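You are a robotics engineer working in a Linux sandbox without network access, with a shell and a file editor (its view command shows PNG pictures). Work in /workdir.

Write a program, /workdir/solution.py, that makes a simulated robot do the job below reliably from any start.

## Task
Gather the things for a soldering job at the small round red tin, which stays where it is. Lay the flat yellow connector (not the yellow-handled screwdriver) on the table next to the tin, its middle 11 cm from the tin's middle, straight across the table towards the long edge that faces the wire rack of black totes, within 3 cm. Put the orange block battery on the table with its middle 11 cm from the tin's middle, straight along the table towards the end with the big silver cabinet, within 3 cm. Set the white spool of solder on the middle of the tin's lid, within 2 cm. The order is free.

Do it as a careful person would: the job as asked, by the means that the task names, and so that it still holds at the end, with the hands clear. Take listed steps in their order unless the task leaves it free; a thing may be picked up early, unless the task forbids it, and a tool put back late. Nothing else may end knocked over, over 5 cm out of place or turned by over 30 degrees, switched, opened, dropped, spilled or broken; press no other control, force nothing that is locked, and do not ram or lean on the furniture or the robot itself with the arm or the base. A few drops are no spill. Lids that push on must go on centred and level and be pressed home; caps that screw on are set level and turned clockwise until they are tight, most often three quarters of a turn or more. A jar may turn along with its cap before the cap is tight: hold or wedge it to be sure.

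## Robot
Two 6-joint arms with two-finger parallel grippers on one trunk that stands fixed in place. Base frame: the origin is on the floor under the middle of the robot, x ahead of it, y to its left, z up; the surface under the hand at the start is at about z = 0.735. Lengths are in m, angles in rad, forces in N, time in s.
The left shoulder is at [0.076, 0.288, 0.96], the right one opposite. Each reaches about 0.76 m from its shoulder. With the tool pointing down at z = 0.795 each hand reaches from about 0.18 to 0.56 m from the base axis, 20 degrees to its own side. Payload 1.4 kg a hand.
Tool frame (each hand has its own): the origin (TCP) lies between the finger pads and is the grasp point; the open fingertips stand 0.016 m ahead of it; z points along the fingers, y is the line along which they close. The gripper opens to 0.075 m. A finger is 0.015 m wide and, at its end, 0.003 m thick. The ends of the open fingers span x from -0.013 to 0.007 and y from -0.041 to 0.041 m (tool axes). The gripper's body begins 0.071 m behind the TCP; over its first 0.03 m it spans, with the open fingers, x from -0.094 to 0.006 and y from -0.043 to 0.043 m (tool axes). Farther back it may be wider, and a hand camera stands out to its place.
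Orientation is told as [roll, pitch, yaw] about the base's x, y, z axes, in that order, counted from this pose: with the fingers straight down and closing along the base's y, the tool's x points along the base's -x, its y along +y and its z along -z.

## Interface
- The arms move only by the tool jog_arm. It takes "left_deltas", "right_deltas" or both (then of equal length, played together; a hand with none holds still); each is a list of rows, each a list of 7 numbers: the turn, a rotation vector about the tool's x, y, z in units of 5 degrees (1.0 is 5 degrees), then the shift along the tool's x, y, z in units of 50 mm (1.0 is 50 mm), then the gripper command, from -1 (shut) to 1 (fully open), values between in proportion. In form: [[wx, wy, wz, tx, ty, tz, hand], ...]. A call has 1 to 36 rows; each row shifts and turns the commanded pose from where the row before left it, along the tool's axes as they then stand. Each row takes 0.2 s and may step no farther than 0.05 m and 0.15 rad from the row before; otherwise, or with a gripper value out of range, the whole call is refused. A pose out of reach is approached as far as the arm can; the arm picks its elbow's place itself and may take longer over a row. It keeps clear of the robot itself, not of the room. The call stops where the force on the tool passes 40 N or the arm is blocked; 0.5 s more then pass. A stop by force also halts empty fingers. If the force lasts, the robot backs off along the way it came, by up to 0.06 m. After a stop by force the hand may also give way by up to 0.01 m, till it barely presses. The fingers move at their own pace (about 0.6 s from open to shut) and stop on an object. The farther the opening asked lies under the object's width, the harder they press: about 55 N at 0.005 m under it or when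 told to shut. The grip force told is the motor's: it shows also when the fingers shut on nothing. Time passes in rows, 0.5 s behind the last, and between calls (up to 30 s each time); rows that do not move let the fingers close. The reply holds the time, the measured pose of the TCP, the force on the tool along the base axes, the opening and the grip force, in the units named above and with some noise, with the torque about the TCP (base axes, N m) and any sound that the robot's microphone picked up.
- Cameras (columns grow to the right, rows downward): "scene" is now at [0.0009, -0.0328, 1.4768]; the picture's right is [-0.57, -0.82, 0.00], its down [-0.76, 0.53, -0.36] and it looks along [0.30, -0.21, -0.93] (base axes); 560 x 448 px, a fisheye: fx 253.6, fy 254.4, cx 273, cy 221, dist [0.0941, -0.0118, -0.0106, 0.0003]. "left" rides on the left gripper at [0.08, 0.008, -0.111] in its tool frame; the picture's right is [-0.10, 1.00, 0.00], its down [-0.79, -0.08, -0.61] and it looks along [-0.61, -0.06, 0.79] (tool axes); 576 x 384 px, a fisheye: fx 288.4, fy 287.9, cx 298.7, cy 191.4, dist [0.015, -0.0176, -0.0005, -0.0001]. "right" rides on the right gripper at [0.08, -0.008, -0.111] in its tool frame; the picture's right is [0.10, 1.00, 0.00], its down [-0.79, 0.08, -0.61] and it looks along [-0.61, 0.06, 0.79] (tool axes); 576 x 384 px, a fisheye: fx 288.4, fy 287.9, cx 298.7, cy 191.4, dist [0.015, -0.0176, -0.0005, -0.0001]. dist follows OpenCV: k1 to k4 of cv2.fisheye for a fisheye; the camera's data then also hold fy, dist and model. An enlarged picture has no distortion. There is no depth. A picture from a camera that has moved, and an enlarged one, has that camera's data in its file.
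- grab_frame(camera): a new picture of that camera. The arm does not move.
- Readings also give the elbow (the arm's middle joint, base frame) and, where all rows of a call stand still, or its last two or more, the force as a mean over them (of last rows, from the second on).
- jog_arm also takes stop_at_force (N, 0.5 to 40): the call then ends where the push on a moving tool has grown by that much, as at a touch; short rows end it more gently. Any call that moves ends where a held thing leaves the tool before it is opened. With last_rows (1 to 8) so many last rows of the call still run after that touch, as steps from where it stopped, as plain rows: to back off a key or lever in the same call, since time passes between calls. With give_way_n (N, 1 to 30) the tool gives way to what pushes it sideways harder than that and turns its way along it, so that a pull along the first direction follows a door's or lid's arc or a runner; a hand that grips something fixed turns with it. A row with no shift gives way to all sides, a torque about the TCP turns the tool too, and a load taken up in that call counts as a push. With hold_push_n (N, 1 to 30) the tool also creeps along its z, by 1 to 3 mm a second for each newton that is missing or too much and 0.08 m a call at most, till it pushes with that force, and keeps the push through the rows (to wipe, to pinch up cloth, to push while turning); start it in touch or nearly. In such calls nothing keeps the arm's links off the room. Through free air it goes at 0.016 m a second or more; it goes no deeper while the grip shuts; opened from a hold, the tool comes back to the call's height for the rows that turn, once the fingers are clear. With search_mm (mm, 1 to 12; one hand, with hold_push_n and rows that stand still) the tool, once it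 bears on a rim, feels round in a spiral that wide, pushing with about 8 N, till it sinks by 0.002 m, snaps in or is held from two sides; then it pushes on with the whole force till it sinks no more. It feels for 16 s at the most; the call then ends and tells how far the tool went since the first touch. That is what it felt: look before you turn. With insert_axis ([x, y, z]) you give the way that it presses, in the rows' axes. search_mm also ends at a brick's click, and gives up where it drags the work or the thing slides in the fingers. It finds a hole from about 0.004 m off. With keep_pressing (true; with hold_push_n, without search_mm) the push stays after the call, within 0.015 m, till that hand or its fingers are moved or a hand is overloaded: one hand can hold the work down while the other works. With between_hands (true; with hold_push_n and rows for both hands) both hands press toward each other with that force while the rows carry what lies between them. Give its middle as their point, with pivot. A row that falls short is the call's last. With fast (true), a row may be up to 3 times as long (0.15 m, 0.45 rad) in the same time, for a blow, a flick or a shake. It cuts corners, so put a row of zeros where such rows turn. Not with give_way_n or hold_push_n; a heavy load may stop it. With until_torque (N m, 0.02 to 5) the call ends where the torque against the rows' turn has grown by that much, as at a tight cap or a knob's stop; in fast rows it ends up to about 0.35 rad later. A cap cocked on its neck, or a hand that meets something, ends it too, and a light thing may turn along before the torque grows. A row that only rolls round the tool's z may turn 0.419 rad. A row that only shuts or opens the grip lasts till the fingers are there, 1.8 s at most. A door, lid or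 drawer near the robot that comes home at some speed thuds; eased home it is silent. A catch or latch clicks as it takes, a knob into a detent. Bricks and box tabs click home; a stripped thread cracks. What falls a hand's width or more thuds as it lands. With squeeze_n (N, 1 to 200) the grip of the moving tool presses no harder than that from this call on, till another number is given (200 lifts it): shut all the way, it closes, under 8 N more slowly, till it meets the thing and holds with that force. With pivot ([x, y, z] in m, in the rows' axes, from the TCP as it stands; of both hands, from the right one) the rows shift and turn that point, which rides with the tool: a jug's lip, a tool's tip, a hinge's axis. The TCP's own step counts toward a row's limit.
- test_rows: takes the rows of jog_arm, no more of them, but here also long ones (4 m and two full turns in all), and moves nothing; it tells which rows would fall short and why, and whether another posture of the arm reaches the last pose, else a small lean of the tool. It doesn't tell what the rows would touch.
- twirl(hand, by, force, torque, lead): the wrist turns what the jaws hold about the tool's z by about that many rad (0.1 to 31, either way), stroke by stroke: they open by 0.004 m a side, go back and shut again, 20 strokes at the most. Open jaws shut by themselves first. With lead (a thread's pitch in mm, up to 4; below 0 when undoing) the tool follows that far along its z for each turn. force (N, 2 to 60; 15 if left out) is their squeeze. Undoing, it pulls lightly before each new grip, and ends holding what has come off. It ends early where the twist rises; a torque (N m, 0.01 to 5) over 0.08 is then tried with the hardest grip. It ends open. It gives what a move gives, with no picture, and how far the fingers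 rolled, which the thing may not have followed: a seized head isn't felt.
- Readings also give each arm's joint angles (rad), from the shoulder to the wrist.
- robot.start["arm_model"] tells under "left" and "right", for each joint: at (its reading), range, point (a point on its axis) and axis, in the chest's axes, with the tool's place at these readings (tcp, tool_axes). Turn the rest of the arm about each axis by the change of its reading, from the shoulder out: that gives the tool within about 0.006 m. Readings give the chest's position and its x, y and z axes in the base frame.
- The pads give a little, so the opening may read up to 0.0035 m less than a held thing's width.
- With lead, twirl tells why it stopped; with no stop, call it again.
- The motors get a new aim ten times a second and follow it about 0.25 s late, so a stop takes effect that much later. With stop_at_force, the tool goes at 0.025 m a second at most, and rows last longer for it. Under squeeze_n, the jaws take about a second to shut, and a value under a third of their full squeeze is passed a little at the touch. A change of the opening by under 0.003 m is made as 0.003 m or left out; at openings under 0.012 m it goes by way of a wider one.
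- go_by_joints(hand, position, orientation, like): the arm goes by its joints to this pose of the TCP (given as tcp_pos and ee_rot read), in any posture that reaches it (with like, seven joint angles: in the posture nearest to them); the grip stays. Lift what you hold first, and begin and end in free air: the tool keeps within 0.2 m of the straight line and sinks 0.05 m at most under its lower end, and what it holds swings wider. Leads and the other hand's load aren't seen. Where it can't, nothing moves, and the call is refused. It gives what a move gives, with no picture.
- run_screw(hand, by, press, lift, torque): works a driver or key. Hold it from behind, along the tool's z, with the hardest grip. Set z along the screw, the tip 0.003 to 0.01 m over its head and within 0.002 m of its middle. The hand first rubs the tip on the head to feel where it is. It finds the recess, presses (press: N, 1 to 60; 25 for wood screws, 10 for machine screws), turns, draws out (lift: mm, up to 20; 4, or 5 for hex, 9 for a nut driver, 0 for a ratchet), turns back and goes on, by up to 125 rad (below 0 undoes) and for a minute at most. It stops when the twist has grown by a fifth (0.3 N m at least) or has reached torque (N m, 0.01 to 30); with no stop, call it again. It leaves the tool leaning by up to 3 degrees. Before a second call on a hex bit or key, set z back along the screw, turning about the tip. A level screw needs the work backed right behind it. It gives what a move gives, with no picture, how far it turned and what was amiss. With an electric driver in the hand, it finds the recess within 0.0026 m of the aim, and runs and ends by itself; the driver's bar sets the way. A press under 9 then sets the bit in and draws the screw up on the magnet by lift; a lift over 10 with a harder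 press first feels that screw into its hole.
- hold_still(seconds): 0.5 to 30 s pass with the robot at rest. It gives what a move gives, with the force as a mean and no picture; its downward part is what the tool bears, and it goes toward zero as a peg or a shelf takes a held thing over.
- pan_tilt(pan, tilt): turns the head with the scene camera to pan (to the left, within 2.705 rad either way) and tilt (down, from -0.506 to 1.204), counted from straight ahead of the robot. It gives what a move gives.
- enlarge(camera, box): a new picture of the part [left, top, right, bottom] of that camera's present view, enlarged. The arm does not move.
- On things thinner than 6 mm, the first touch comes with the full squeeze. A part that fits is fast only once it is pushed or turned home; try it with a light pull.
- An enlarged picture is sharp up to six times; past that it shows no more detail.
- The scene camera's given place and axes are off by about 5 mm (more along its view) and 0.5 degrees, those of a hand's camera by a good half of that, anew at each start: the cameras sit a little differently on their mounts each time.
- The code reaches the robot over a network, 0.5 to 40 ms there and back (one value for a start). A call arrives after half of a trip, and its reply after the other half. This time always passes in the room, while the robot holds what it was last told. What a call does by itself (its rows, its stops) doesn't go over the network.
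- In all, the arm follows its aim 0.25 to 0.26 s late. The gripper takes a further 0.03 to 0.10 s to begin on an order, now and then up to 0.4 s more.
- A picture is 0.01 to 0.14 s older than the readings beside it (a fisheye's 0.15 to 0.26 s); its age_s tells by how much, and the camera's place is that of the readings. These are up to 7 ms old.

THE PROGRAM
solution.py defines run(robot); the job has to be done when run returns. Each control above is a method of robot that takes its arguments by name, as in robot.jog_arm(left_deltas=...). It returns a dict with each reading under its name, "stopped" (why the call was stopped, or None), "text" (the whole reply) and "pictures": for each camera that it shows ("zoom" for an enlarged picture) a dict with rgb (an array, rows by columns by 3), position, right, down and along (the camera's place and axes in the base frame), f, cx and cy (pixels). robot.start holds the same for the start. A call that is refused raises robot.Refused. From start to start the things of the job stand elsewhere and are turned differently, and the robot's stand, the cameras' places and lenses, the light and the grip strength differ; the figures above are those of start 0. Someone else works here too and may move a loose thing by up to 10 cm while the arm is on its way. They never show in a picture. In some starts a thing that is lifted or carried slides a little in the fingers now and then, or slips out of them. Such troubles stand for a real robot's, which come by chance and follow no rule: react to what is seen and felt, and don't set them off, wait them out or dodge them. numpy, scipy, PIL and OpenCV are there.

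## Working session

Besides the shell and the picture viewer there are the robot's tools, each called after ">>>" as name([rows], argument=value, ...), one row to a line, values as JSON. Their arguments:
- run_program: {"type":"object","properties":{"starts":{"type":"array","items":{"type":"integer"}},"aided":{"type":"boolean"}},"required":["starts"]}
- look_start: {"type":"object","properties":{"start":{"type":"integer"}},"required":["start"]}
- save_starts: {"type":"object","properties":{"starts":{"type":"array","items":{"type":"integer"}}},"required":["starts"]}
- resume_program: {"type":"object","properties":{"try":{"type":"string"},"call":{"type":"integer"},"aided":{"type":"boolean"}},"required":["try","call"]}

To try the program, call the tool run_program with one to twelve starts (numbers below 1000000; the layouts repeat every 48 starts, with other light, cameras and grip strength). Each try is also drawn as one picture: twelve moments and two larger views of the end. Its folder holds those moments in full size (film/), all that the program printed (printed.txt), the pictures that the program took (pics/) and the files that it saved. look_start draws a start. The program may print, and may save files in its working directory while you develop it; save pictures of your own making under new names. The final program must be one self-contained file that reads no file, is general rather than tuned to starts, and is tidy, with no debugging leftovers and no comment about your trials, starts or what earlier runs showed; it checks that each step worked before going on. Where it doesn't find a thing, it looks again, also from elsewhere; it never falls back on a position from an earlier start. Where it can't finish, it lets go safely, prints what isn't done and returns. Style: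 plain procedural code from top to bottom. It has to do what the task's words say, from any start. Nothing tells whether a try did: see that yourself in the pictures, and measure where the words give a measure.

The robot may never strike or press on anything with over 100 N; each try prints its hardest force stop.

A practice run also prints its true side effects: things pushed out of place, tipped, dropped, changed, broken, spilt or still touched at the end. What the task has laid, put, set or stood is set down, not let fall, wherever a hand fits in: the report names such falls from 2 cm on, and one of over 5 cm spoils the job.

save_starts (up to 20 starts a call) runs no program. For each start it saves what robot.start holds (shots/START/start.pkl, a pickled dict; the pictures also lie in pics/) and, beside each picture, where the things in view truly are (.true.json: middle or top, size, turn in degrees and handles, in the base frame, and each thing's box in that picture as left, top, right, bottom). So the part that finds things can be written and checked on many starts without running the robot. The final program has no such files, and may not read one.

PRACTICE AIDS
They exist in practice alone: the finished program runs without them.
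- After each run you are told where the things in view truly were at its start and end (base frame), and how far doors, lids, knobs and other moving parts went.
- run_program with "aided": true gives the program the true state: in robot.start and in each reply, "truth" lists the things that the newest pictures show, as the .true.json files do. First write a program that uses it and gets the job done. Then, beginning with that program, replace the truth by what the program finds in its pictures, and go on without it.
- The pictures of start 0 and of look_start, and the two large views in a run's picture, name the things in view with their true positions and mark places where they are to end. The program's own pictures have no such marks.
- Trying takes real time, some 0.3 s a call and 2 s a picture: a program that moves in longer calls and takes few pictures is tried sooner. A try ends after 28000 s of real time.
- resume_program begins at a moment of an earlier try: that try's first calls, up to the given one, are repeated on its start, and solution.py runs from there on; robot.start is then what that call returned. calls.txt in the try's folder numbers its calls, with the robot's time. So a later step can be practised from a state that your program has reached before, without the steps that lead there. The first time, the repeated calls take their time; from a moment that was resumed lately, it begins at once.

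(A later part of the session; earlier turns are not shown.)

```bash
cd /workdir && wc -l src/*.py solution.py && ls
```

```text
   275 src/a_head.py
   298 src/b_vision.py
   173 src/c_motion.py
   289 src/d_survey.py
   205 src/e_plan.py
   328 src/f_job.py
   135 src/z_dev.py
  1703 solution.py
  3406 total
build.py
cal1.py
camerr.py
col.py
dev.py
ed.py
explib.py
farplan.py
grid.py
hv.py
kin.py
lg.py
nt.sh
off.py
pics
raw.py
rep.py
res.py
runs
sg.py
shots
solution.py
src
st1.py
start0
sv.py
t1.py
t10.py
t11.py
t12.py
t13.py
t14.py
t15.py
t16.py
t17.py
t18.py
t19.py
t2.py
t20.py
t21.py
t22.py
t23.py
t24.py
t3.py
t30.py
t31.py
t32.py
t4.py
t5.py
t6.py
t7.py
t8.py
t9.py
tab.py
vis0.py
x_data.py
x_drag.py
x_drag2.py
x_look.py
x_survey.py
```

```bash
cd /workdir && cat src/a_head.py src/c_motion.py
```

```text
"""Gather a connector, a battery and a spool of solder at the red tin.

The head camera finds the things, the table's edge, the rack and the height of
the clutter. Each thing is then moved by the grip that keeps the most room
round the hand; the hand's camera corrects the arm's readings on the way, and
the head camera checks the result. Lengths are in m and angles in rad.
"""
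from contextlib import suppress
from itertools import product
from types import SimpleNamespace

import cv2
import numpy as np
from scipy import ndimage, signal
from scipy.spatial.transform import Rotation

TABLE = 0.735
BESIDE_TIN = 0.11
UP = np.array([0.0, 0.0, 1.0])
DEGREE = np.pi / 180


# ---------------------------------------------------------------- geometry

def turned(axis, angle):
    """Rotation matrices about a base axis, for one angle or an array of them."""
    angle = np.asarray(angle, float)
    vectors = angle.reshape(-1, 1) * np.eye(3)["xyz".index(axis)]
    return Rotation.from_rotvec(vectors).as_matrix().reshape(angle.shape + (3, 3))


def matrix(vector):
    return Rotation.from_rotvec(vector).as_matrix()


def vector(rotation):
    return Rotation.from_matrix(rotation).as_rotvec()


def level(angle):
    """Level unit vectors at these bearings."""
    return np.stack([np.cos(angle), np.sin(angle), 0 * np.asarray(angle)], -1)


def bearing_of(way):
    return np.arctan2(way[..., 1], way[..., 0])


def length(way):
    return np.linalg.norm(way, axis=-1)


def apart(a, b):
    """Level distance between points."""
    return length((a - b)[..., :2])


def carried(pose, points):
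    """Points given in the frame of a pose, or of several, in the base frame."""
    position, axes = pose
    return position[..., None, :] + points @ np.swapaxes(axes, -1, -2)


def corners(size):
    return np.array(list(product((-0.5, 0.5), repeat=3))) * np.asarray(size)


def ring(radius, height):
    return radius * level(np.arange(32) * np.pi / 16) + height * UP


def block(size, rounding, height=0.0):
    """Points on a box with rounded edges."""
    ways = np.array(list(product((0, 1), repeat=3))[1:], float)
    ways /= np.linalg.norm(ways, axis=1, keepdims=True)
    eighth = np.array(size) / 2 - rounding + rounding * ways
    return (corners(2)[:, None] * eighth).reshape(-1, 3) + height * UP


def picked(pose, index):
    return pose[0][index], pose[1][index]


def box_distance(points, middle, axes, size):
    beyond = np.abs((points - middle) @ axes) - np.asarray(size) / 2
    return length(np.maximum(beyond, 0)) + np.minimum(beyond.max(-1), 0)


# -------------------------------------------------------------- the things

SIZE = {"spool": np.array([0.058, 0.058, 0.031]),
        "tin": np.array([0.054, 0.054, 0.059]),
        "battery": np.array([0.026, 0.017, 0.048]),
        "connector": np.array([0.074, 0.026, 0.022])}
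ROUND = ("tin", "spool")

# Convex parts whose rims bound the colour of each thing in a picture.
PARTS = {"tin": [np.r_[ring(0.025, -0.0295), ring(0.025, 0.02)],
                 np.r_[ring(0.0267, 0.018), ring(0.0267, 0.0285), ring(0.026, 0.0295)]],
         "spool": [np.r_[ring(0.029, 0.0155), ring(0.029, 0.0135)],
                   np.r_[ring(0.029, -0.0155), ring(0.029, -0.0135)],
                   ring(0.009, 0.0155)],
         "battery": [block((0.0254, 0.0167, 0.0455), 0.0016, -0.00125),
                     block((0.0254, 0.0167, 0.002), 0.001, 0.0205)],
         "connector": [block(SIZE["connector"], 0.0045)]}

# The ways each thing can rest; the first is the proper one.
RESTS = {"tin": [np.eye(3)],
         "spool": [np.eye(3), turned("y", np.pi / 2)],
         "battery": [np.eye(3), turned("y", np.pi / 2), turned("y", np.pi / 2) @ turned("z", np.pi / 2)],
         "connector": [np.eye(3)]}


def new_thing(kind, middle, axes):
    return SimpleNamespace(kind=kind, middle=np.array(middle, float), axes=axes)


def extent(thing, way):
    """The thing's size along a direction."""
    own = np.abs(np.einsum("...i,...ij->...j", way, thing.axes))
    if thing.kind in ROUND:
        return SIZE[thing.kind][0] * length(own[..., :2]) + SIZE[thing.kind][2] * own[..., 2]
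    return own @ SIZE[thing.kind]


def upright(thing):
    return abs(thing.axes[2, 2]) > 0.9


def surface(thing):
    return np.concatenate(PARTS[thing.kind]) @ thing.axes.T + thing.middle


def thing_distance(points, thing):
    if thing.kind not in ROUND:
        return box_distance(points, thing.middle, thing.axes, SIZE[thing.kind])
    own = (points - thing.middle) @ thing.axes
    flat = np.stack([np.hypot(own[..., 0], own[..., 1]), 0 * own[..., 1], own[..., 2]], -1)
    return box_distance(flat, 0, np.eye(3), SIZE[thing.kind])


# ------------------------------------------------------------------ the arms

SIDE = {"left": 1.0, "right": -1.0}
SHOULDER = {hand: np.array([0.06, 0.3 * side, 0.96]) for hand, side in SIDE.items()}
SHOULDER_OFFSET, UPPER_ARM, WRIST_LINK = 0.02, 0.264, 0.074
FOREARM, FOREARM_BEND = np.hypot(0.245, 0.06), np.arctan2(0.06, 0.245)
WRIST_TO_TCP = np.array([0.044, 0.0, 0.1663])
FINGERS_DOWN = np.diag([-1.0, 1.0, -1.0])
PARKED = np.array([0.0, -0.05, 0.0, 1.3, 0.0, np.pi / 2, 0.0])
INWARD = 0.4
LOWEST = np.array([-2.583, -1.536, -np.inf, 0.035, -1.536, 0.035, -2.059])
HIGHEST = np.array([3.019, 2.059, np.inf, 3.054, 1.536, 3.107, 2.059])
WIDEST = 0.075

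# The plate that carries the arms, and the shoulders on it: middle and size.
PLATE = (np.array([0.04, 0.0, 0.878]), np.array([0.22, 0.82, 0.03]))
BODY = [PLATE] + [(place - 0.01 * UP, np.array([0.1, 0.1, 0.11])) for place in SHOULDER.values()]
CLEAR_OF_PLATE = 0.23


def joints_for(hand, position, axes):
    """Joint angles for TCP poses, and how much reach each leaves to spare."""
    side = SIDE[hand]
    across, along = axes[..., 0], axes[..., 2]
    wrist = position - axes @ WRIST_TO_TCP - SHOULDER[hand]
    bearing = bearing_of(wrist)
    outward = level(bearing)
    pitch = np.arctan2(-along[..., 2], (along * outward).sum(-1))
    swing = np.arcsin(np.clip((along * np.cross(UP, outward)).sum(-1), -1, 1))
    out = np.hypot(wrist[..., 0], wrist[..., 1]) - SHOULDER_OFFSET - WRIST_LINK * np.cos(pitch)
    up = wrist[..., 2] + WRIST_LINK * np.sin(pitch)
    span = np.hypot(out, up)
    elbow = np.arccos(np.clip((span ** 2 - UPPER_ARM ** 2 - FOREARM ** 2) / (2 * UPPER_ARM * FOREARM), -1, 1))
    lean = np.arctan2(out, up) - np.arctan2(FOREARM * np.sin(elbow), UPPER_ARM + FOREARM * np.cos(elbow))
    unrolled = -np.sin(pitch)[..., None] * outward - np.cos(pitch)[..., None] * UP
    roll = np.arctan2((np.cross(unrolled, across) * along).sum(-1), (unrolled * across).sum(-1))
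    wrist_pitch = pitch - lean - elbow - FOREARM_BEND + np.pi / 2
    joints = [-side * bearing, lean, 0 * lean, elbow + FOREARM_BEND, wrist_pitch, np.pi / 2 + side * swing, -side * roll]
    return np.stack(joints, -1), UPPER_ARM + FOREARM - span


def pose_for(hand, joints):
    """TCP poses for joint angles, and points along the arm from the shoulder to the wrist."""
    side = SIDE[hand]
    outward = level(-side * joints[..., 0])

    def dipped(angle):
        return np.cos(angle)[..., None] * outward - np.sin(angle)[..., None] * UP

    forearm_pitch = joints[..., 1] + joints[..., 3] - np.pi / 2
    pitch = forearm_pitch + joints[..., 4]
    shoulder = SHOULDER[hand] + SHOULDER_OFFSET * outward
    elbow = shoulder + UPPER_ARM * dipped(joints[..., 1] - np.pi / 2)
    forearm_end = elbow + FOREARM * dipped(forearm_pitch - FOREARM_BEND)
    wrist = forearm_end + WRIST_LINK * dipped(pitch)
    swing, roll = side * (joints[..., 5:6] - np.pi / 2), -side * joints[..., 6:7]
    along = np.cos(swing) * dipped(pitch) + np.sin(swing) * np.cross(UP, outward)
    unrolled = dipped(pitch + np.pi / 2)
    across = np.cos(roll) * unrolled + np.sin(roll) * np.cross(along, unrolled)
    axes = np.stack([across, np.cross(along, across), along], -1)
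    links = [shoulder + part * (elbow - shoulder) for part in (0.4, 0.7, 1.0)]
    links += [elbow + part * (forearm_end - elbow) for part in (0.25, 0.5, 0.75, 1.0)]
    links += [wrist, wrist - 0.05 * unrolled]
    return wrist + axes @ WRIST_TO_TCP, axes, np.stack(links, -2)


def tool_axes(heading, tilt, bank=0.0):
    """Fingers tilted from straight down toward a heading, their closing line banked."""
    return turned("z", heading) @ turned("x", bank) @ turned("y", -np.asarray(tilt)) @ FINGERS_DOWN


def within_reach(hand, position, axes, reserve=0.0):
    """The poses, drawn in toward the shoulder where the elbow would have to straighten."""
    for _ in range(4):
        joints, spare = joints_for(hand, position, axes)
        position = position + np.minimum(spare - 0.002 - reserve, 0)[..., None] * level(-SIDE[hand] * joints[..., 0])
    return position, axes


def risen(hand, position, axes, rise):
    """The poses raised. Near the plate they also move ahead, and they keep the elbow from snapping through."""
    ahead = np.minimum(CLEAR_OF_PLATE - position[..., :1], rise - 0.025).clip(0)
    return within_reach(hand, position + rise * UP + ahead * level(0.0), axes, reserve=0.12 * np.squeeze(rise))


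def in_range(joints):
    return np.clip(joints, LOWEST + 0.03, HIGHEST - 0.03)


def joint_path(hand, *stations):
    """TCP poses along straight lines between sets of joint angles, closer together where each line ends."""
    stations, legs = in_range(stations), []
    for start, end in zip(stations, stations[1:]):
        parts = np.sin(np.linspace(0, np.pi / 2, int(np.abs(end - start).max() / 0.045) + 2)[1:, None])
        legs.append(start + parts * (end - start))
    return pose_for(hand, np.concatenate(legs))[:2]


def straight_path(hand, start, end, pace):
    """TCP poses on the straight way to an end, spaced by the pace, and closer where a joint has far to turn."""
    twist = vector(start[1].T @ end[1])
    parts = np.linspace(0, 1, 201)[:, None]
    way = start[0] + parts * (end[0] - start[0]), start[1] @ matrix(parts * twist)
    turning = np.abs(np.diff(joints_for(hand, *way)[0], axis=0)).max(1)
    effort = np.maximum(max(length(end[0] - start[0]), length(twist) / 3, 1e-6) / 200, turning / 5).cumsum()
    marks = np.linspace(0, effort[-1], int(effort[-1] / pace) + 2)[1:]
    return picked(way, 1 + np.searchsorted(effort, marks).clip(0, 199))


def finger_points(opening, side):
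    """Points on one finger, in the tool frame."""
    # From the tip back: z, the x of the slanted edge, and the thickness.
    sections = np.array([(0.016, -0.005, 0.003), (0.004, -0.014, 0.006), (-0.01, -0.024, 0.01), (-0.025, -0.035, 0.015),
                         (-0.04, -0.047, 0.02), (-0.056, -0.062, 0.027), (-0.066, -0.09, 0.031)])
    sections = np.r_[sections, (sections[:4] + sections[1:5]) / 2]
    shut = np.array([[x, side * y, z] for z, back, thick in sections
                     for x in (0.005, back / 2, back) for y in (0.0, thick)])
    return shut + np.multiply.outer(opening, [0, side / 2, 0])[..., None, :]


def both_fingers(opening):
    return np.concatenate([finger_points(opening, side) for side in (1, -1)], -2)


def hand_points(hand):
    """Points on the gripper's body and on its camera, in the tool frame."""
    lens = np.array([0.08, 0.008 * SIDE[hand], -0.111])
    look = turned("y", -0.657)
    cube = np.array(list(product((-0.012, 0, 0.012), (-0.013, 0, 0.013), (-0.027, -0.003)))) @ look.T + lens
    stalk = [[x, lens[1] * x / lens[0] + y, -0.114] for x in (0.015, 0.035, 0.055, 0.07) for y in (-0.005, 0.005)]
    rack = list(product([0.007], np.linspace(-0.04, 0.04, 9), [-0.058]))
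    rail = list(product(np.linspace(-0.094, 0.006, 6), np.linspace(-0.045, 0.045, 5), [-0.071]))
    behind = list(product((-0.094, -0.044, 0.006), (-0.045, 0, 0.045), [-0.1]))
    return np.r_[cube, stalk, rack, rail, behind]


# ------------------------------------------------------------ moving the arms
#
# A pose is a position and a matrix of axes. "Read" poses are what the robot
# tells; "true" poses include the error that the hand's camera has shown.

class Setback(Exception):
    """A step did not work out."""


def new_cell(robot):
    """Everything that is known about the robot and the table."""
    cell = SimpleNamespace(robot=robot, readings=robot.start, things={}, clutter=None, home_pan=0.0,
                           toward_rack=None, failed=[],
                           opening={hand: WIDEST for hand in SIDE},
                           error={hand: (np.zeros(3), np.eye(3)) for hand in SIDE})
    cell.command = {hand: read_pose(cell, hand) for hand in SIDE}
    return cell


def read_pose(cell, hand, readings=None):
    readings = readings or cell.readings
    turn = Rotation.from_euler("xyz", readings[hand + "_ee_rot"]).as_matrix()
    return np.array(readings[hand + "_tcp_pos"], float), turn @ FINGERS_DOWN


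def true_pose(cell, hand):
    return as_true(cell, hand, read_pose(cell, hand))


def as_read(cell, hand, pose):
    shift, turn = cell.error[hand]
    return pose[0] - shift, turn.T @ pose[1]


def joints_at(cell, hand, pose):
    return joints_for(hand, *as_read(cell, hand, pose))[0]


def as_true(cell, hand, pose):
    shift, turn = cell.error[hand]
    return pose[0] + shift, turn @ pose[1]


def raised(cell, hand, pose, rise):
    return as_true(cell, hand, risen(hand, *as_read(cell, hand, pose), rise))


def backed(cell, hand, pose, back):
    """True poses drawn back along the fingers; the farther, the more they are upright and the elbow is bent."""
    axes = matrix(np.cross(UP, pose[1][..., 2]) * back / 0.3) @ pose[1]
    read = as_read(cell, hand, (pose[0] - back * axes[..., 2], axes))
    return as_true(cell, hand, within_reach(hand, *read, reserve=0.1 * back))


def grip_width(cell, hand):
    return cell.readings[hand + "_grip_width"]


def go_to(cell, hand, pose):
    """Go by the joints to a read pose. This also settles where the command stands."""
    orientation = Rotation.from_matrix(pose[1] @ FINGERS_DOWN).as_euler("xyz")
    cell.command[hand] = pose
    with suppress(cell.robot.Refused):
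        cell.readings = cell.robot.go_by_joints(hand=hand, position=pose[0].tolist(), orientation=orientation.tolist(),
                                                like=joints_for(hand, *pose)[0].tolist())


def jog(cell, hand, poses, pace, settling=0):
    """Lead the command through read poses, by the pace a row at most, and check that the hand follows."""
    position, axes = cell.command[hand]
    rows, stopped, grip = [], None, 2 * cell.opening[hand] / WIDEST - 1
    for pose in poses:
        for goal, goal_axes in zip(*straight_path(hand, (position, axes), pose, pace)):
            rows.append(np.r_[vector(axes.T @ goal_axes) / (5 * DEGREE), (goal - position) @ axes / 0.05, grip].tolist())
            position, axes = goal, goal_axes
    rows += [[0, 0, 0, 0, 0, 0, grip]] * settling
    while rows and not stopped:
        cell.readings = cell.robot.jog_arm(**{hand + "_deltas": rows[:36]})
        rows, stopped = rows[36:], cell.readings["stopped"]
    cell.command[hand] = position, axes
    if stopped or length(position - read_pose(cell, hand)[0]) > 0.035:
        say('STOP', hand, stopped, cell.readings[hand + "_force"], (position - read_pose(cell, hand)[0]) * 1000)  #dev
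        go_to(cell, hand, read_pose(cell, hand))
        raise Setback(stopped or f"the {hand} hand did not follow")


def set_opening(cell, hand, opening):
    cell.opening[hand] = float(np.clip(opening, 0, WIDEST))
    jog(cell, hand, [cell.command[hand]], 0.01)


def travel(cell, hand, stations, pace=0.045):
    """Move through free air by way of these sets of joint angles."""
    jog(cell, hand, zip(*joint_path(hand, joints_for(hand, *cell.command[hand])[0], *stations)), pace)


def way_in(cell, hand, pose):
    """Joint angles from the parked arm to a pose: first round, then down."""
    joints = joints_at(cell, hand, pose)
    return [np.r_[joints[0], PARKED[1:]], joints]


def miss_of(cell, hand, goal):
    position, axes = true_pose(cell, hand)
    return length(goal[0] - position) + 0.06 * length(vector(goal[1] @ axes.T))


def ease(cell, hand, goal, within):
    """Go gently to a true pose, then move each joint's command on by what friction leaves of its way.

    The corrections are small, as large ones set the arm swinging, and they never press the hand down hard.
    """
    for attempt in range(11):
        say('   ease', (true_pose(cell, hand)[0] - goal[0]) * 1000, vector(true_pose(cell, hand)[1] @ goal[1].T) / DEGREE, 'lead', (cell.command[hand][0] - read_pose(cell, hand)[0]) * 1000, cell.readings[hand + "_force"], truths(), level=2)  #dev
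        miss = miss_of(cell, hand, goal)
        if miss < within + 0.0005 * attempt:
            return
        part, lower = (min(0.007 / miss, 1), 0.014) if attempt else (1, 0.005)
        way = joints_at(cell, hand, goal) - joints_for(hand, *read_pose(cell, hand))[0]
        position, axes, _ = pose_for(hand, joints_for(hand, *cell.command[hand])[0] + part * way)
        position[2] = max(position[2], as_read(cell, hand, goal)[0][2] - lower)
        jog(cell, hand, [within_reach(hand, position, axes, reserve=-0.0005)], 0.005, settling=3)
    raise Setback(f"the {hand} hand did not get to its place")


def lift(cell, hand, rise, pace=0.012):
    """Raise the hand. It tilts where a joint comes to the end of its range."""
    rises = np.linspace(0, rise, int(rise / 0.025) + 2)[1:, None]
    joints = joints_for(hand, *risen(hand, *cell.command[hand], rises))[0]
    jog(cell, hand, zip(*pose_for(hand, in_range(joints))[:2]), pace)


def sink(cell, hand, depth):
    """Go down in short steps till the hand stops following. Tells whether it did within this depth.

    The joints are soft, so a touch shows far sooner in the hand's place than in the force.
    """
    heights = []
    for _ in range(int(depth / 0.002)):
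        position, axes = cell.command[hand]
        jog(cell, hand, [within_reach(hand, position - 0.002 * UP, axes)], 0.004)
        heights.append(read_pose(cell, hand)[0][2])
        say('   down', true_pose(cell, hand)[0] * 1000, 'lead', (cell.command[hand][0] - read_pose(cell, hand)[0]) * 1000, cell.readings[hand + "_force"], level=2)  #dev
        under_way = heights[0] - heights[-1] > 0.005 or heights[-1] - position[2] > 0.01
        if under_way and len(heights) > 2 and heights[-3] - heights[-1] < 0.001:
            jog(cell, hand, [(position + 0.001 * UP, axes)], 0.004)
            return True
    return False


def swing_in(cell, hand):
    """Swing the hand level toward the robot's middle, away from tall things that may stand beside or over it."""
    position, axes = cell.command[hand]
    offset = position - SHOULDER[hand]
    angle = -SIDE[hand] * max(SIDE[hand] * bearing_of(offset) + INWARD, 0)
    with suppress(Setback):
        jog(cell, hand, [(SHOULDER[hand] + turn @ offset, axes) for turn in turned("z", np.linspace(0, angle, 8))], 0.02)


def park(cell, hand):
    """Take the arm up and to its side, out of the head camera's way. Where it is held up, it backs off first."""
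    for _ in range(4):
        with suppress(Setback):
            lift(cell, hand, max(1.12 - cell.command[hand][0][2], 0), 0.04)
            travel(cell, hand, [np.r_[joints_for(hand, *cell.command[hand])[0][0], PARKED[1:]], PARKED])
            break
        with suppress(Setback):
            position, axes = cell.command[hand]
            jog(cell, hand, [within_reach(hand, position - 0.03 * axes[:, 2], axes)], 0.01)
    go_to(cell, hand, pose_for(hand, PARKED)[:2])
    cell.error[hand] = np.zeros(3), np.eye(3)
```

```bash
cd /workdir && cat src/e_plan.py
```

```text
# ----------------------------------------------------------------- planning
#
# A "hold" is a thing as it lies in the tool frame. Costs grow from 0 where
# there is ample room to infinity where there is too little.

PAD = np.array([-0.004, 0.0, 0.007])
FAR_LOOK, NEAR_LOOK = 0.13, 0.06
CARRY_HEIGHTS = 0.06, 0.09, 0.12, 0.16

# The ways each thing may be left, and what they cost.
ENDS = {"connector": [(np.eye(3), 0), (turned("x", np.pi), 0)],
        "spool": [(np.eye(3), 0), (turned("x", np.pi), 0)],
        "battery": [(np.eye(3), 0)] + [(turned("y", np.pi / 2) @ turned("z", face * np.pi / 2), 10) for face in range(4)]}


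def shortfall(value, least, ample):
    return np.where(value < least, np.inf, (np.maximum(ample - value, 0) / (ample - least)) ** 2)


def hold_of(thing, pose):
    position, axes = pose
    return new_thing(thing.kind, np.einsum("...i,...ij->...j", thing.middle - position, axes),
                     np.swapaxes(axes, -1, -2) @ thing.axes)


def closing_line(hold):
    """The line across a held thing along which the fingers press."""
    if hold.kind in ROUND:
        return np.eye(3)[1]
    line = hold.axes[:, np.abs(hold.axes[1]).argmax()]
    return line * np.sign(line[1])


def pinched(hold):
    """The hold once the fingers have pushed the thing to the middle between them."""
    line = closing_line(hold)
    return new_thing(hold.kind, hold.middle - [0, (hold.middle - PAD) @ line / line[1], 0], hold.axes)


def held_thing(hold, pose):
    position, axes = pose
    return new_thing(hold.kind, position + axes @ hold.middle, axes @ hold.axes)


def pose_on(thing, hold):
    """The TCP pose that has this hold on a thing."""
    axes = thing.axes @ hold.axes.T
    return thing.middle - axes @ hold.middle, axes


def gaps(cell, points, without, body=True):
    """How near each set of points comes to the clutter, the other things and the robot's body."""
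    index = np.moveaxis((points - cell.clutter.corner) / VOXEL, -1, 0)
    found = [ndimage.map_coordinates(cell.clutter.distance, index, order=1, mode="nearest") - VOXEL / 2]
    found += [thing_distance(points, thing) for thing in cell.things.values() if thing.kind not in without]
    found += [box_distance(points, middle, np.eye(3), size) - 0.008 for middle, size in BODY if body]
    return np.min(found, axis=(0, -1))


def reach_cost(cell, hand, pose):
    joints, spare = joints_for(hand, *as_read(cell, hand, pose))
    margin = np.minimum(joints - LOWEST, HIGHEST - joints).min(-1)
    twisted = (joints[..., 5] - np.pi / 2) ** 2 + joints[..., 6] ** 2
    return shortfall(spare, 0.0018, 0.04) + shortfall(spare, 0.0018, 0.008) + shortfall(margin, 0.03, 0.2) + 0.15 * twisted


def table_cost(hand, pose):
    position, axes = pose
    body, tips = ((axes[..., 2, :] @ points.T).min(-1) + position[..., 2] - TABLE
                  for points in (hand_points(hand), both_fingers(0.045)))
    return 3 * shortfall(body, 0.003, 0.025) + 0.5 * shortfall(tips, 0.0, 0.007)


def room_cost(cell, hand, pose, opening, kind, doubt=0.0):
    """For how near the hand and the arm, give or take a doubt, come to anything but the thing of this kind."""
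    links = pose_for(hand, joints_at(cell, hand, pose))[2]
    body, fingers = (gaps(cell, carried(pose, points), [kind]) - doubt
                     for points in (hand_points(hand), both_fingers(opening)))
    return (4 * shortfall(body, 0.0, 0.03) + 3 * shortfall(fingers, 0.0, 0.02)
            + 6 * shortfall(np.minimum(body, fingers), 0.0, 0.01)
            + 2 * shortfall(gaps(cell, links, [kind], body=False) - doubt, 0.035, 0.065))


def column_cost(cell, hand, pose, opening, kind, backs=()):
    """For the room at these poses, above them, and drawn back from them; the hand is surer of its place lower down."""
    stations = [(raised(cell, hand, pose, rise), 0) for rise in (0, 0.025, 0.055, 0.11)]
    stations += [(backed(cell, hand, pose, back), 0.3 * max(back - NEAR_LOOK, 0)) for back in backs]
    reached = np.isfinite([reach_cost(cell, hand, station) for station, _ in stations]).all(0)
    room = np.max([room_cost(cell, hand, station, opening, kind, doubt) for station, doubt in stations], 0)
    return np.where(reached, room, np.inf)


def turning_cost(axes, other):
    """From 0 to 1 as two orientations differ."""
    return np.sqrt(np.maximum(3 - (axes * other).sum((-1, -2)), 0)) / 2


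def grips_for(thing):
    """TCP poses and openings that grip a thing, and what each costs for being askew or off the middle.

    A skewed hand points at the thing's middle, so that the fingers turn it into line as they shut.
    """
    if thing.kind in ROUND and upright(thing):
        faces = np.arange(36) * np.pi / 18
    else:
        lines = [axis for axis in thing.axes.T if abs(axis[2]) < 0.5 and extent(thing, axis) < 0.06]
        faces = [bearing_of(line) + turn for line in lines for turn in (np.pi / 2, -np.pi / 2)]
    skews, banks, slides, margins, rises = {
        "connector": (range(-24, 25, 6), range(-20, 21, 10), np.linspace(-0.9, 0.9, 13), [28, 17], [2, 5, 8]),
        "battery": ([-10, 0, 10], [0], [-0.4, 0, 0.4], [28, 18], [2, 5, 8, 12]),
        "spool": ([0], [0], [0], [28], [-2, 1, 4, 8])}[thing.kind]
    face, skew, bank, tilt, slide, rise, margin = np.array(list(product(
        faces, skews, banks, range(-48, 63, 3), slides, rises, margins))).T
    heading, width = face + skew * DEGREE, extent(thing, level(face + np.pi / 2))
    axes = tool_axes(heading, tilt * DEGREE, bank * DEGREE)
    cosine, sine = np.cos(skew * DEGREE), np.abs(np.sin(skew * DEGREE))
    along = slide * (cosine * extent(thing, level(face)) / 2 - sine * width / 3)
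    pad = thing.middle + along[:, None] * level(heading) + rise[:, None] / 1000 * UP
    cost = ((skew / 22) ** 2 + (bank / 16) ** 2 + ((tilt - 15) / 80) ** 2 + 0.8 * slide ** 2 + 3 * slide ** 8
            + (rise - min(rises)) / (5 if thing.kind == "spool" else 25) + 3 * width)
    return (pad - axes @ PAD, axes), np.minimum(width + margin / 1000 + 2 * sine * np.abs(along), WIDEST), cost


def placings(cell, hand, hold, spot, count, leans):
    """TCP poses that set held things down on a spot, turned many ways, and their costs for reach and table."""
    ends, costs, lean = zip(*[(turned("z", 2 * np.pi * yaw / count) @ rest, cost + (lean / 7) ** 2, lean)
                              for rest, cost in ENDS[hold.kind] for yaw in range(count) for lean in leans])
    middle, own = hold.middle[..., None, :], hold.axes[..., None, :, :]
    axes = np.array(ends) @ np.swapaxes(own, -1, -2) @ turned("y", np.array(lean) * DEGREE)
    height = extent(new_thing(hold.kind, spot, axes @ own), UP)
    pose = spot + height[..., None] / 2 * UP - (axes @ middle[..., None])[..., 0], axes
    return pose, costs + reach_cost(cell, hand, pose) + table_cost(hand, pose)


def best_placing(cell, hand, hold, spot, opening, start):
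    """The best TCP pose to set a held thing down on a spot, coming from a pose, and its cost."""
    leans = [0, -4, 4, -8, 8, -14, 14] if hold.kind == "connector" else [0, -3, 3]
    pose, cost = placings(cell, hand, hold, spot, 36, leans)
    cost = cost + turning_cost(pose[1], start[1])
    best = np.argsort(cost)[:100]
    pose, cost = picked(pose, best), cost[best]
    beside = [hold.kind] + ["tin"] * int(spot[2] > TABLE)
    cost = cost + column_cost(cell, hand, pose, opening, hold.kind)
    cost = cost + 3 * shortfall(gaps(cell, carried(pose, surface(hold)), beside), 0.002, 0.02)
    return picked(pose, cost.argmin()), cost.min()


def best_carry(cell, hand, hold, start, end):
    """The poses over the start and the end between which a thing is best carried, and the cost."""
    options = []
    for height in CARRY_HEIGHTS:
        bottoms = [carried(pose, surface(hold))[:, 2].min() for pose in (start, end)]
        over = [raised(cell, hand, pose, max(TABLE + height - bottom, least))
                for pose, bottom, least in zip((start, end), bottoms, (0, 0.045))]
        path = joint_path(hand, *(joints_for(hand, *pose)[0] for pose in over))
        load = carried(path, surface(hold))
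        cost = (room_cost(cell, hand, path, extent(hold, np.eye(3)[1]), hold.kind, 0.004) + table_cost(hand, path)
                + 4 * shortfall(np.minimum(gaps(cell, load, [hold.kind]), load[..., 2].min(-1) - TABLE), 0.008, 0.04))
        options.append((over, cost.max() + 6 * height))
    return min(options, key=lambda option: option[1])


def best_grips(cell, hand, thing, spot, facing):
    """The most promising grips of a hand for moving a thing to a spot: their cost, pose and opening."""
    pose, opening, cost = grips_for(thing)
    cost = cost + reach_cost(cell, hand, pose) + table_cost(hand, pose)
    if facing is not None:
        cost = cost + 2 * turning_cost(pose[1], facing)
    for failed in cell.failed:
        if failed.hand == hand and failed.hold.kind == thing.kind:
            unlike = turning_cost(pose[1], failed.grip[1]) / 0.1 + length(pose[0] - failed.grip[0]) / 0.02
            cost = cost + 0.6 + 2 / (1 + unlike ** 2)

    keep = np.argsort(cost)[:np.clip(np.isfinite(cost).sum(), 1, 8000)]
    pose, opening, cost = picked(pose, keep), opening[keep], cost[keep]
    cost = cost + shortfall(thing_distance(carried(pose, both_fingers(opening)), thing).min(-1), 0.004, 0.014)
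    onward = placings(cell, hand, hold_of(thing, pose), spot, 12, [0])[1].min(-1)

    keep = np.argsort(cost + onward + room_cost(cell, hand, pose, opening, thing.kind))[:600]
    pose, opening, cost, onward = picked(pose, keep), opening[keep], cost[keep], onward[keep]
    cost = cost + column_cost(cell, hand, pose, opening, thing.kind, np.linspace(0.02, FAR_LOOK, 6))
    return [(cost[i], picked(pose, i), opening[i]) for i in np.argsort(cost + onward)[np.arange(15) ** 2 % len(cost)]
            if np.isfinite(cost[i] + onward[i])]


def best_plan(cell, thing, spot, hands, facing=None):
    """The best way to move a thing to a spot, or None. With facing, grips near those tool axes are preferred."""
    best = None
    for hand in hands:
        for cost, pose, opening in best_grips(cell, hand, thing, spot, facing):
            if best and cost > best.cost:
                continue
            hold = hold_of(thing, pose)
            end, placing_cost = best_placing(cell, hand, hold, spot, opening, pose)
            path = joint_path(hand, *way_in(cell, hand, backed(cell, hand, pose, FAR_LOOK)))
            cost = cost + placing_cost + room_cost(cell, hand, path, WIDEST, None, 0.02).max()
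            if cost < (best.cost if best else np.inf):
                cost = cost + best_carry(cell, hand, hold, pose, end)[1]
            if cost < (best.cost if best else np.inf):
                best = SimpleNamespace(hand=hand, grip=pose, hold=hold, opening=opening, spot=spot, cost=cost)
                best.note = (placing_cost, end)  #dev
    say('plan', thing.kind, best and tell_plan(cell, thing, best))  #dev
    return best
```

```bash
cd /workdir && cat src/f_job.py
```

```text
# ---------------------------------------------- looking with the hand's camera

GOOD_FIT = 0.45


def hand_close_up(cell, hand, thing, radius):
    """A close picture of where a thing should be, or None if that is out of the camera's view."""
    camera = hand_camera(cell, hand)
    return enlarged(cell, hand, camera, thing.middle, radius) if in_view(camera, thing.middle, 20) else None


def close_outlines(close, thing, within, hidden):
    found = outlines(close, thing.kind, thing.middle, within, hidden)
    return found + (edge_outlines(close, thing, hidden) if thing.kind in ("spool", "battery") else [])


def hand_fit(sights, pivot, doubt, start):
    """The hand's shift and turn and the loose thing's slide that explain these (outline, thing) pairs."""
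    def corrected(values):
        turn = matrix(values[3:6])
        return [(SimpleNamespace(**{**vars(outline), "rim": outline.rim @ turn.T,
                                    "camera": moved_camera(outline.camera, values[:3], turn, pivot)}),
                 thing if thing.kind == "tin" else shifted(thing, values[6:])) for outline, thing in sights]

    spread = np.array([0.011] * 3 + [3.3 * DEGREE] * 3 + [0.005, 0.005, 8 * DEGREE]) * doubt
    values = best_fit(lambda trial: [rim_gaps(outline.camera["position"], outline.rim, thing)
                                     for outline, thing in corrected(trial)], spread, start)
    draw_fit(corrected(values))  #dev
    score = min(match(*sight, strictness=2 * doubt ** 2) for sight in corrected(values))
    return SimpleNamespace(sights=sights, values=values, score=score - (length(values / spread) / 5) ** 4)


def best_sight(found, thing, pivot, doubt):
    """The best fit of a thing to one of these outlines, or None. From afar a battery's turn can be mistaken."""
    turns = [0, np.pi / 2] if thing.kind == "battery" and upright(thing) and doubt == 1 else [0]
    fits = []
    for outline, turn in product(found, turns):
        guess = shifted(thing, [0, 0, turn])
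        offset = guess.middle - outline.camera["position"]
        for shift in np.zeros(3), offset - length(offset) * likeliest_ray(outline, guess):
            fits.append(hand_fit([(outline, guess)], pivot, doubt, np.r_[shift, np.zeros(6)]))
    say('  saw', thing.kind, *[(round(float(f.score), 2), f.sights[0][0].shows, f.values * UNITS) for f in sorted(fits, key=lambda f: -f.score)[:1]], level=1)  #dev
    return max(fits, key=lambda fit: fit.score, default=None)


def sight_of(cell, hand, thing, doubt):
    """Look at a thing with the hand's camera. Gives a fit or None, and whether the thing should have shown."""
    close = hand_close_up(cell, hand, thing, 0.07)
    if close is None:
        return None, False
    pivot, camera, best = true_pose(cell, hand)[0], close, None
    for _ in range(2):
        hidden = behind_arms(cell, close) | behind_others(cell, camera, thing.kind, thing.middle)
        keep_sight(close, thing, hidden, 0.03, true_pose(cell, hand))  #dev
        fit = best_sight(close_outlines(close, thing, 0.045, hidden), thing, pivot, doubt)
        if fit and fit.score > (best.score if best else GOOD_FIT):
            best = fit
        if not fit or not 0.1 < fit.score < 0.85:
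            break
        # What stands in front of the thing shifts along with it.
        camera = moved_camera(close, fit.values[:3], matrix(fit.values[3:6]), pivot)
    return best, share(hidden, silhouette(camera, shape_of(thing))) < 0.4


def correct_hand(cell, hand, kinds, doubt, settling=0.5):
    """Correct the hand's error, and a loose thing's place, by what its camera sees.

    Tells whether the first of the things is as expected: seen or, on a later look, hidden.
    """
    cell.readings = cell.robot.hold_still(seconds=settling)
    best, in_sight = sight_of(cell, hand, cell.things[kinds[0]], doubt)
    if not best:
        say('  unseen', kinds[0], 'in sight' if in_sight else 'hidden', level=1)  #dev
        return doubt < 1 and not in_sight
    other = sight_of(cell, hand, cell.things[kinds[1]], doubt)[0] if kinds[1:] else None
    if other:
        start = np.r_[other.values[:6], best.values[6:] + np.r_[(other.values - best.values)[:2], 0]]
        both = hand_fit(best.sights + other.sights, true_pose(cell, hand)[0], doubt, start)
        say('  both', round(both.score, 2), both.values * UNITS, level=1)  #dev
        if both.score < 0.2 and min(best.score, other.score) > 0.8:
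            return False
        best = both if both.score > GOOD_FIT else best
    thing, (shift, turn) = best.sights[0][1], cell.error[hand]
    cell.error[hand] = shift + best.values[:3], matrix(best.values[3:6]) @ turn
    cell.things[thing.kind] = thing if thing.kind == "tin" else shifted(thing, best.values[6:])
    say('  error', cell.error[hand][0] * 1000, vector(cell.error[hand][1]) / DEGREE, level=1)  #dev
    return True


def measured_hold(cell, hand, hold):
    """The hold as the hand's camera shows it; a thing may have turned or slid in the fingers."""
    cell.readings = cell.robot.hold_still(seconds=0.5)
    pose = true_pose(cell, hand)
    close = hand_close_up(cell, hand, held_thing(hold, pose), 0.06)
    if close is None:
        return hold

    def slid(values):
        turn = matrix(values[3:])
        return new_thing(hold.kind, PAD + values[:3] + turn @ (hold.middle - PAD), turn @ hold.axes)

    # The fingers tend to square a thing up, and it may swing about the line between them.
    squared = np.r_[0, 0, 0, np.cross(closing_line(hold), [0, 1, 0])]
    guesses = [np.zeros(6), squared] + [np.r_[0, 0, 0, 0, swing * DEGREE, 0] for swing in (-15, 15)]
    spread = np.array([0.006, 0.003, 0.006, 6 * DEGREE, 8 * DEGREE, 6 * DEGREE])
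    best, best_score = hold, GOOD_FIT - 0.05
    keep_sight(close, held_thing(hold, pose), behind_arms(cell, close), 0.02, pose)  #dev
    for outline, guess in product(close_outlines(close, held_thing(hold, pose), 0.035, behind_arms(cell, close)), guesses):
        values = guess + best_fit(lambda trial: [rim_gaps(close["position"], outline.rim,
                                                          held_thing(slid(guess + trial), pose))], spread)
        score = match(outline, held_thing(slid(values), pose), 1.0) - 0.08 * min(length(values / spread), 3)
        draw_fit([(outline, held_thing(slid(values), pose))])  #dev
        say('  hold', round(score, 2), values * UNITS[:6], level=1)  #dev
        if score > best_score:
            best, best_score = slid(values), score
    say('  held at', describe(cell, held_thing(best, pose)), true_height(held_thing(best, pose)), round(best_score, 2), level=1)  #dev
    return best


# ------------------------------------------------------------ moving a thing

def holding(cell, hand):
    return cell.opening[hand] == 0 and grip_width(cell, hand) > 0.008


def check_grip(cell, hand, kind):
    if not holding(cell, hand):
        raise Setback(f"the {kind} is not in the fingers")


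def reach_for(cell, plan):
    """Bring the open fingers round a thing, looking on the way. The plan is renewed at the first look."""
    hand, kind = plan.hand, plan.hold.kind

    def station(back):
        return backed(cell, hand, pose_on(cell.things[kind], plan.hold), back)

    def look(kinds, doubt):
        if not any(correct_hand(cell, hand, kinds, doubt, settling) for settling in (0.5, 3.0)):
            raise Setback(f"the {kind} is not where it was")

    travel(cell, hand, way_in(cell, hand, station(FAR_LOOK)))
    look([kind, "tin"], 1)
    renewed = best_plan(cell, cell.things[kind], plan.spot, [hand], true_pose(cell, hand)[1])
    if renewed is None:
        raise Setback(f"there is no room to grip the {kind}")
    plan.grip, plan.hold, plan.opening = renewed.grip, renewed.hold, renewed.opening
    if miss_of(cell, hand, station(FAR_LOOK)) > 0.03:
        travel(cell, hand, [joints_at(cell, hand, station(FAR_LOOK))], 0.02)
        look([kind, "tin"], 0.7)
    set_opening(cell, hand, plan.opening)
    ease(cell, hand, station(NEAR_LOOK), 0.004)
    look([kind, "tin"], 0.5)
    ease(cell, hand, station(0.025), 0.004)
    ease(cell, hand, station(0), 0.003)
    look([kind], 0.4)
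    ease(cell, hand, station(0), 0.003)


def pick_up(cell, plan):
    hand, kind = plan.hand, plan.hold.kind
    plan.grip = true_pose(cell, hand)
    plan.hold = pinched(hold_of(cell.things[kind], plan.grip))
    set_opening(cell, hand, 0)
    say('  grip', grip_width(cell, hand), cell.readings[hand + '_grasp_force'], level=1)  #dev
    check_grip(cell, hand, kind)
    lift(cell, hand, 0.04)
    check_grip(cell, hand, kind)


def carry(cell, hand, hold, end):
    """Carry the held thing till it is over its place at this TCP pose."""
    over, cost = best_carry(cell, hand, hold, true_pose(cell, hand), end)
    if not np.isfinite(cost):
        raise Setback(f"there is no way to carry the {hold.kind}")
    travel(cell, hand, [joints_at(cell, hand, pose) for pose in over], 0.02)
    check_grip(cell, hand, hold.kind)


def deliver(cell, plan):
    """Carry the held thing to its spot and lower it till it rests there."""
    hand, kind = plan.hand, plan.hold.kind

    def placing():
        plan.hold = measured_hold(cell, hand, plan.hold)
        end, cost = best_placing(cell, hand, plan.hold, plan.spot, plan.opening, true_pose(cell, hand))
        say('  placing', round(cost, 2), tell_pose(end), level=1)  #dev
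        if not np.isfinite(cost):
            raise Setback(f"there is no room to set the {kind} down")
        return end

    end = placing()
    carry(cell, hand, plan.hold, end)
    cell.things[kind] = held_thing(plan.hold, true_pose(cell, hand))
    correct_hand(cell, hand, ["tin"], 0.7)
    end = placing()
    ease(cell, hand, raised(cell, hand, end, 0.04), 0.005)
    ease(cell, hand, raised(cell, hand, end, 0.018), 0.003)
    touched = sink(cell, hand, 0.06)
    check_grip(cell, hand, kind)
    say('  touch', (true_pose(cell, hand)[0] - end[0]) * 1000, level=1)  #dev
    if not touched:
        raise Setback(f"the {kind} found nothing to rest on")


def put_back(cell, plan):
    """Lower the held thing where it came from or, if the way there is blocked, where it is."""
    with suppress(Setback):
        carry(cell, plan.hand, plan.hold, plan.grip)
        ease(cell, plan.hand, raised(cell, plan.hand, plan.grip, 0.03), 0.005)
    with suppress(Setback):
        if holding(cell, plan.hand):
            sink(cell, plan.hand, 0.25)


def withdraw(cell, plan):
    """Let go, and take the hand up and away."""
    hand = plan.hand
    with suppress(Setback):
        if holding(cell, hand):
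            cell.things[plan.hold.kind] = held_thing(plan.hold, true_pose(cell, hand))
            set_opening(cell, hand, plan.opening)
        lift(cell, hand, 0.08)
    cell.opening[hand] = WIDEST
    park(cell, hand)


def move_thing(cell, plan):
    """Try to move a thing as planned. Either way, the hand ends empty and parked."""
    try:
        reach_for(cell, plan)
        pick_up(cell, plan)
        deliver(cell, plan)
    except Setback as setback:
        print(f"Setback: {setback}.")
        say('SETBACK', setback)  #dev
        cell.failed.append(plan)
        if holding(cell, plan.hand):
            put_back(cell, plan)
    withdraw(cell, plan)


# ------------------------------------------------------------------- the job

TOLERANCE = {"connector": 0.03, "battery": 0.03, "spool": 0.02}
MARGIN = 0.008
MOST_MOVES = 16


def spot_for(cell, kind):
    """The point that a thing is to rest on. Seen from the table, the cabinet is to the right of the rack."""
    under_tin = np.r_[cell.things["tin"].middle[:2], TABLE]
    return under_tin + {"connector": BESIDE_TIN * cell.toward_rack,
                        "battery": BESIDE_TIN * np.cross(cell.toward_rack, UP),
                        "spool": SIZE["tin"][2] * UP}[kind]


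def in_place(cell, kind, margin):
    if kind not in cell.things or "tin" not in cell.things:
        return False
    thing = cell.things[kind]
    foot = thing.middle - extent(thing, UP) / 2 * UP
    say('  off', kind, (foot - spot_for(cell, kind)) * 1000, level=1)  #dev
    return length(foot - spot_for(cell, kind)) < TOLERANCE[kind] - margin


def next_plan(cell, kinds):
    """The easiest move. If no thing can go straight to its spot, one goes part of the way.

    The spool could be knocked off the tin, so it goes last unless it is in the way or the others keep failing.
    """
    others = [kind for kind in kinds if kind != "spool" and sum(plan.hold.kind == kind for plan in cell.failed) < 4]
    crowded = [place for kind in others for place in (cell.things[kind].middle, spot_for(cell, kind))]
    in_the_way = "spool" in kinds and any(apart(cell.things["spool"].middle, place) < 0.09 for place in crowded)
    for part, group in product((1.0, 0.5, 0.3, 0.7), (kinds if in_the_way else others, kinds)):
        plans = []
        for kind in group:
            thing, spot = cell.things[kind], spot_for(cell, kind)
            if part < 1:
                spot = np.r_[(thing.middle + part * (spot - thing.middle))[:2], TABLE]
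            plan = best_plan(cell, thing, spot, SIDE)
            if plan and plan.cost < 2:
                return plan
            plans += [plan] if plan else []
        if plans:
            return min(plans, key=lambda plan: plan.cost)
    return None


def get_bearings(cell):
    """Clear the head's view, and find the tin and which way the table lies."""
    for hand in sorted(SIDE, key=lambda hand: abs(cell.command[hand][0][1])):
        swing_in(cell, hand)
        park(cell, hand)
    if survey(cell, ["tin"]):
        raise Setback("the tin was not found")
    ahead = bearing_of(cell.things["tin"].middle)
    cell.home_pan = ahead - np.copysign(STEREO_PAN / 2, ahead)
    cell.toward_rack = find_rack(cell)


def gather(cell):
    """Look, and move one thing, till the look shows all of them well within their tolerance."""
    for moves in range(MOST_MOVES + 1):
        if "tin" in survey(cell, SIZE):
            raise Setback("the tin was not found")
        kinds = [kind for kind in TOLERANCE if kind in cell.things and not in_place(cell, kind, MARGIN)]
        if not kinds or moves == MOST_MOVES:
            return
        map_clutter(cell)
        plan = next_plan(cell, kinds)
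        if plan is None:
            raise Setback(f"there is no safe way to move the {' or the '.join(kinds)}")
        move_thing(cell, plan)


def run(robot):
    cell = new_cell(robot)
    try:
        get_bearings(cell)
        gather(cell)
    except (Setback, robot.Refused) as setback:
        print(f"Stopped: {setback}.")
        say('STOPPED', setback)  #dev
    undone = [kind for kind in TOLERANCE if cell.toward_rack is None or not in_place(cell, kind, 0)]
    print(f"Not done: {', '.join(undone)}." if undone else "The connector, the battery and the spool are in place.")
```

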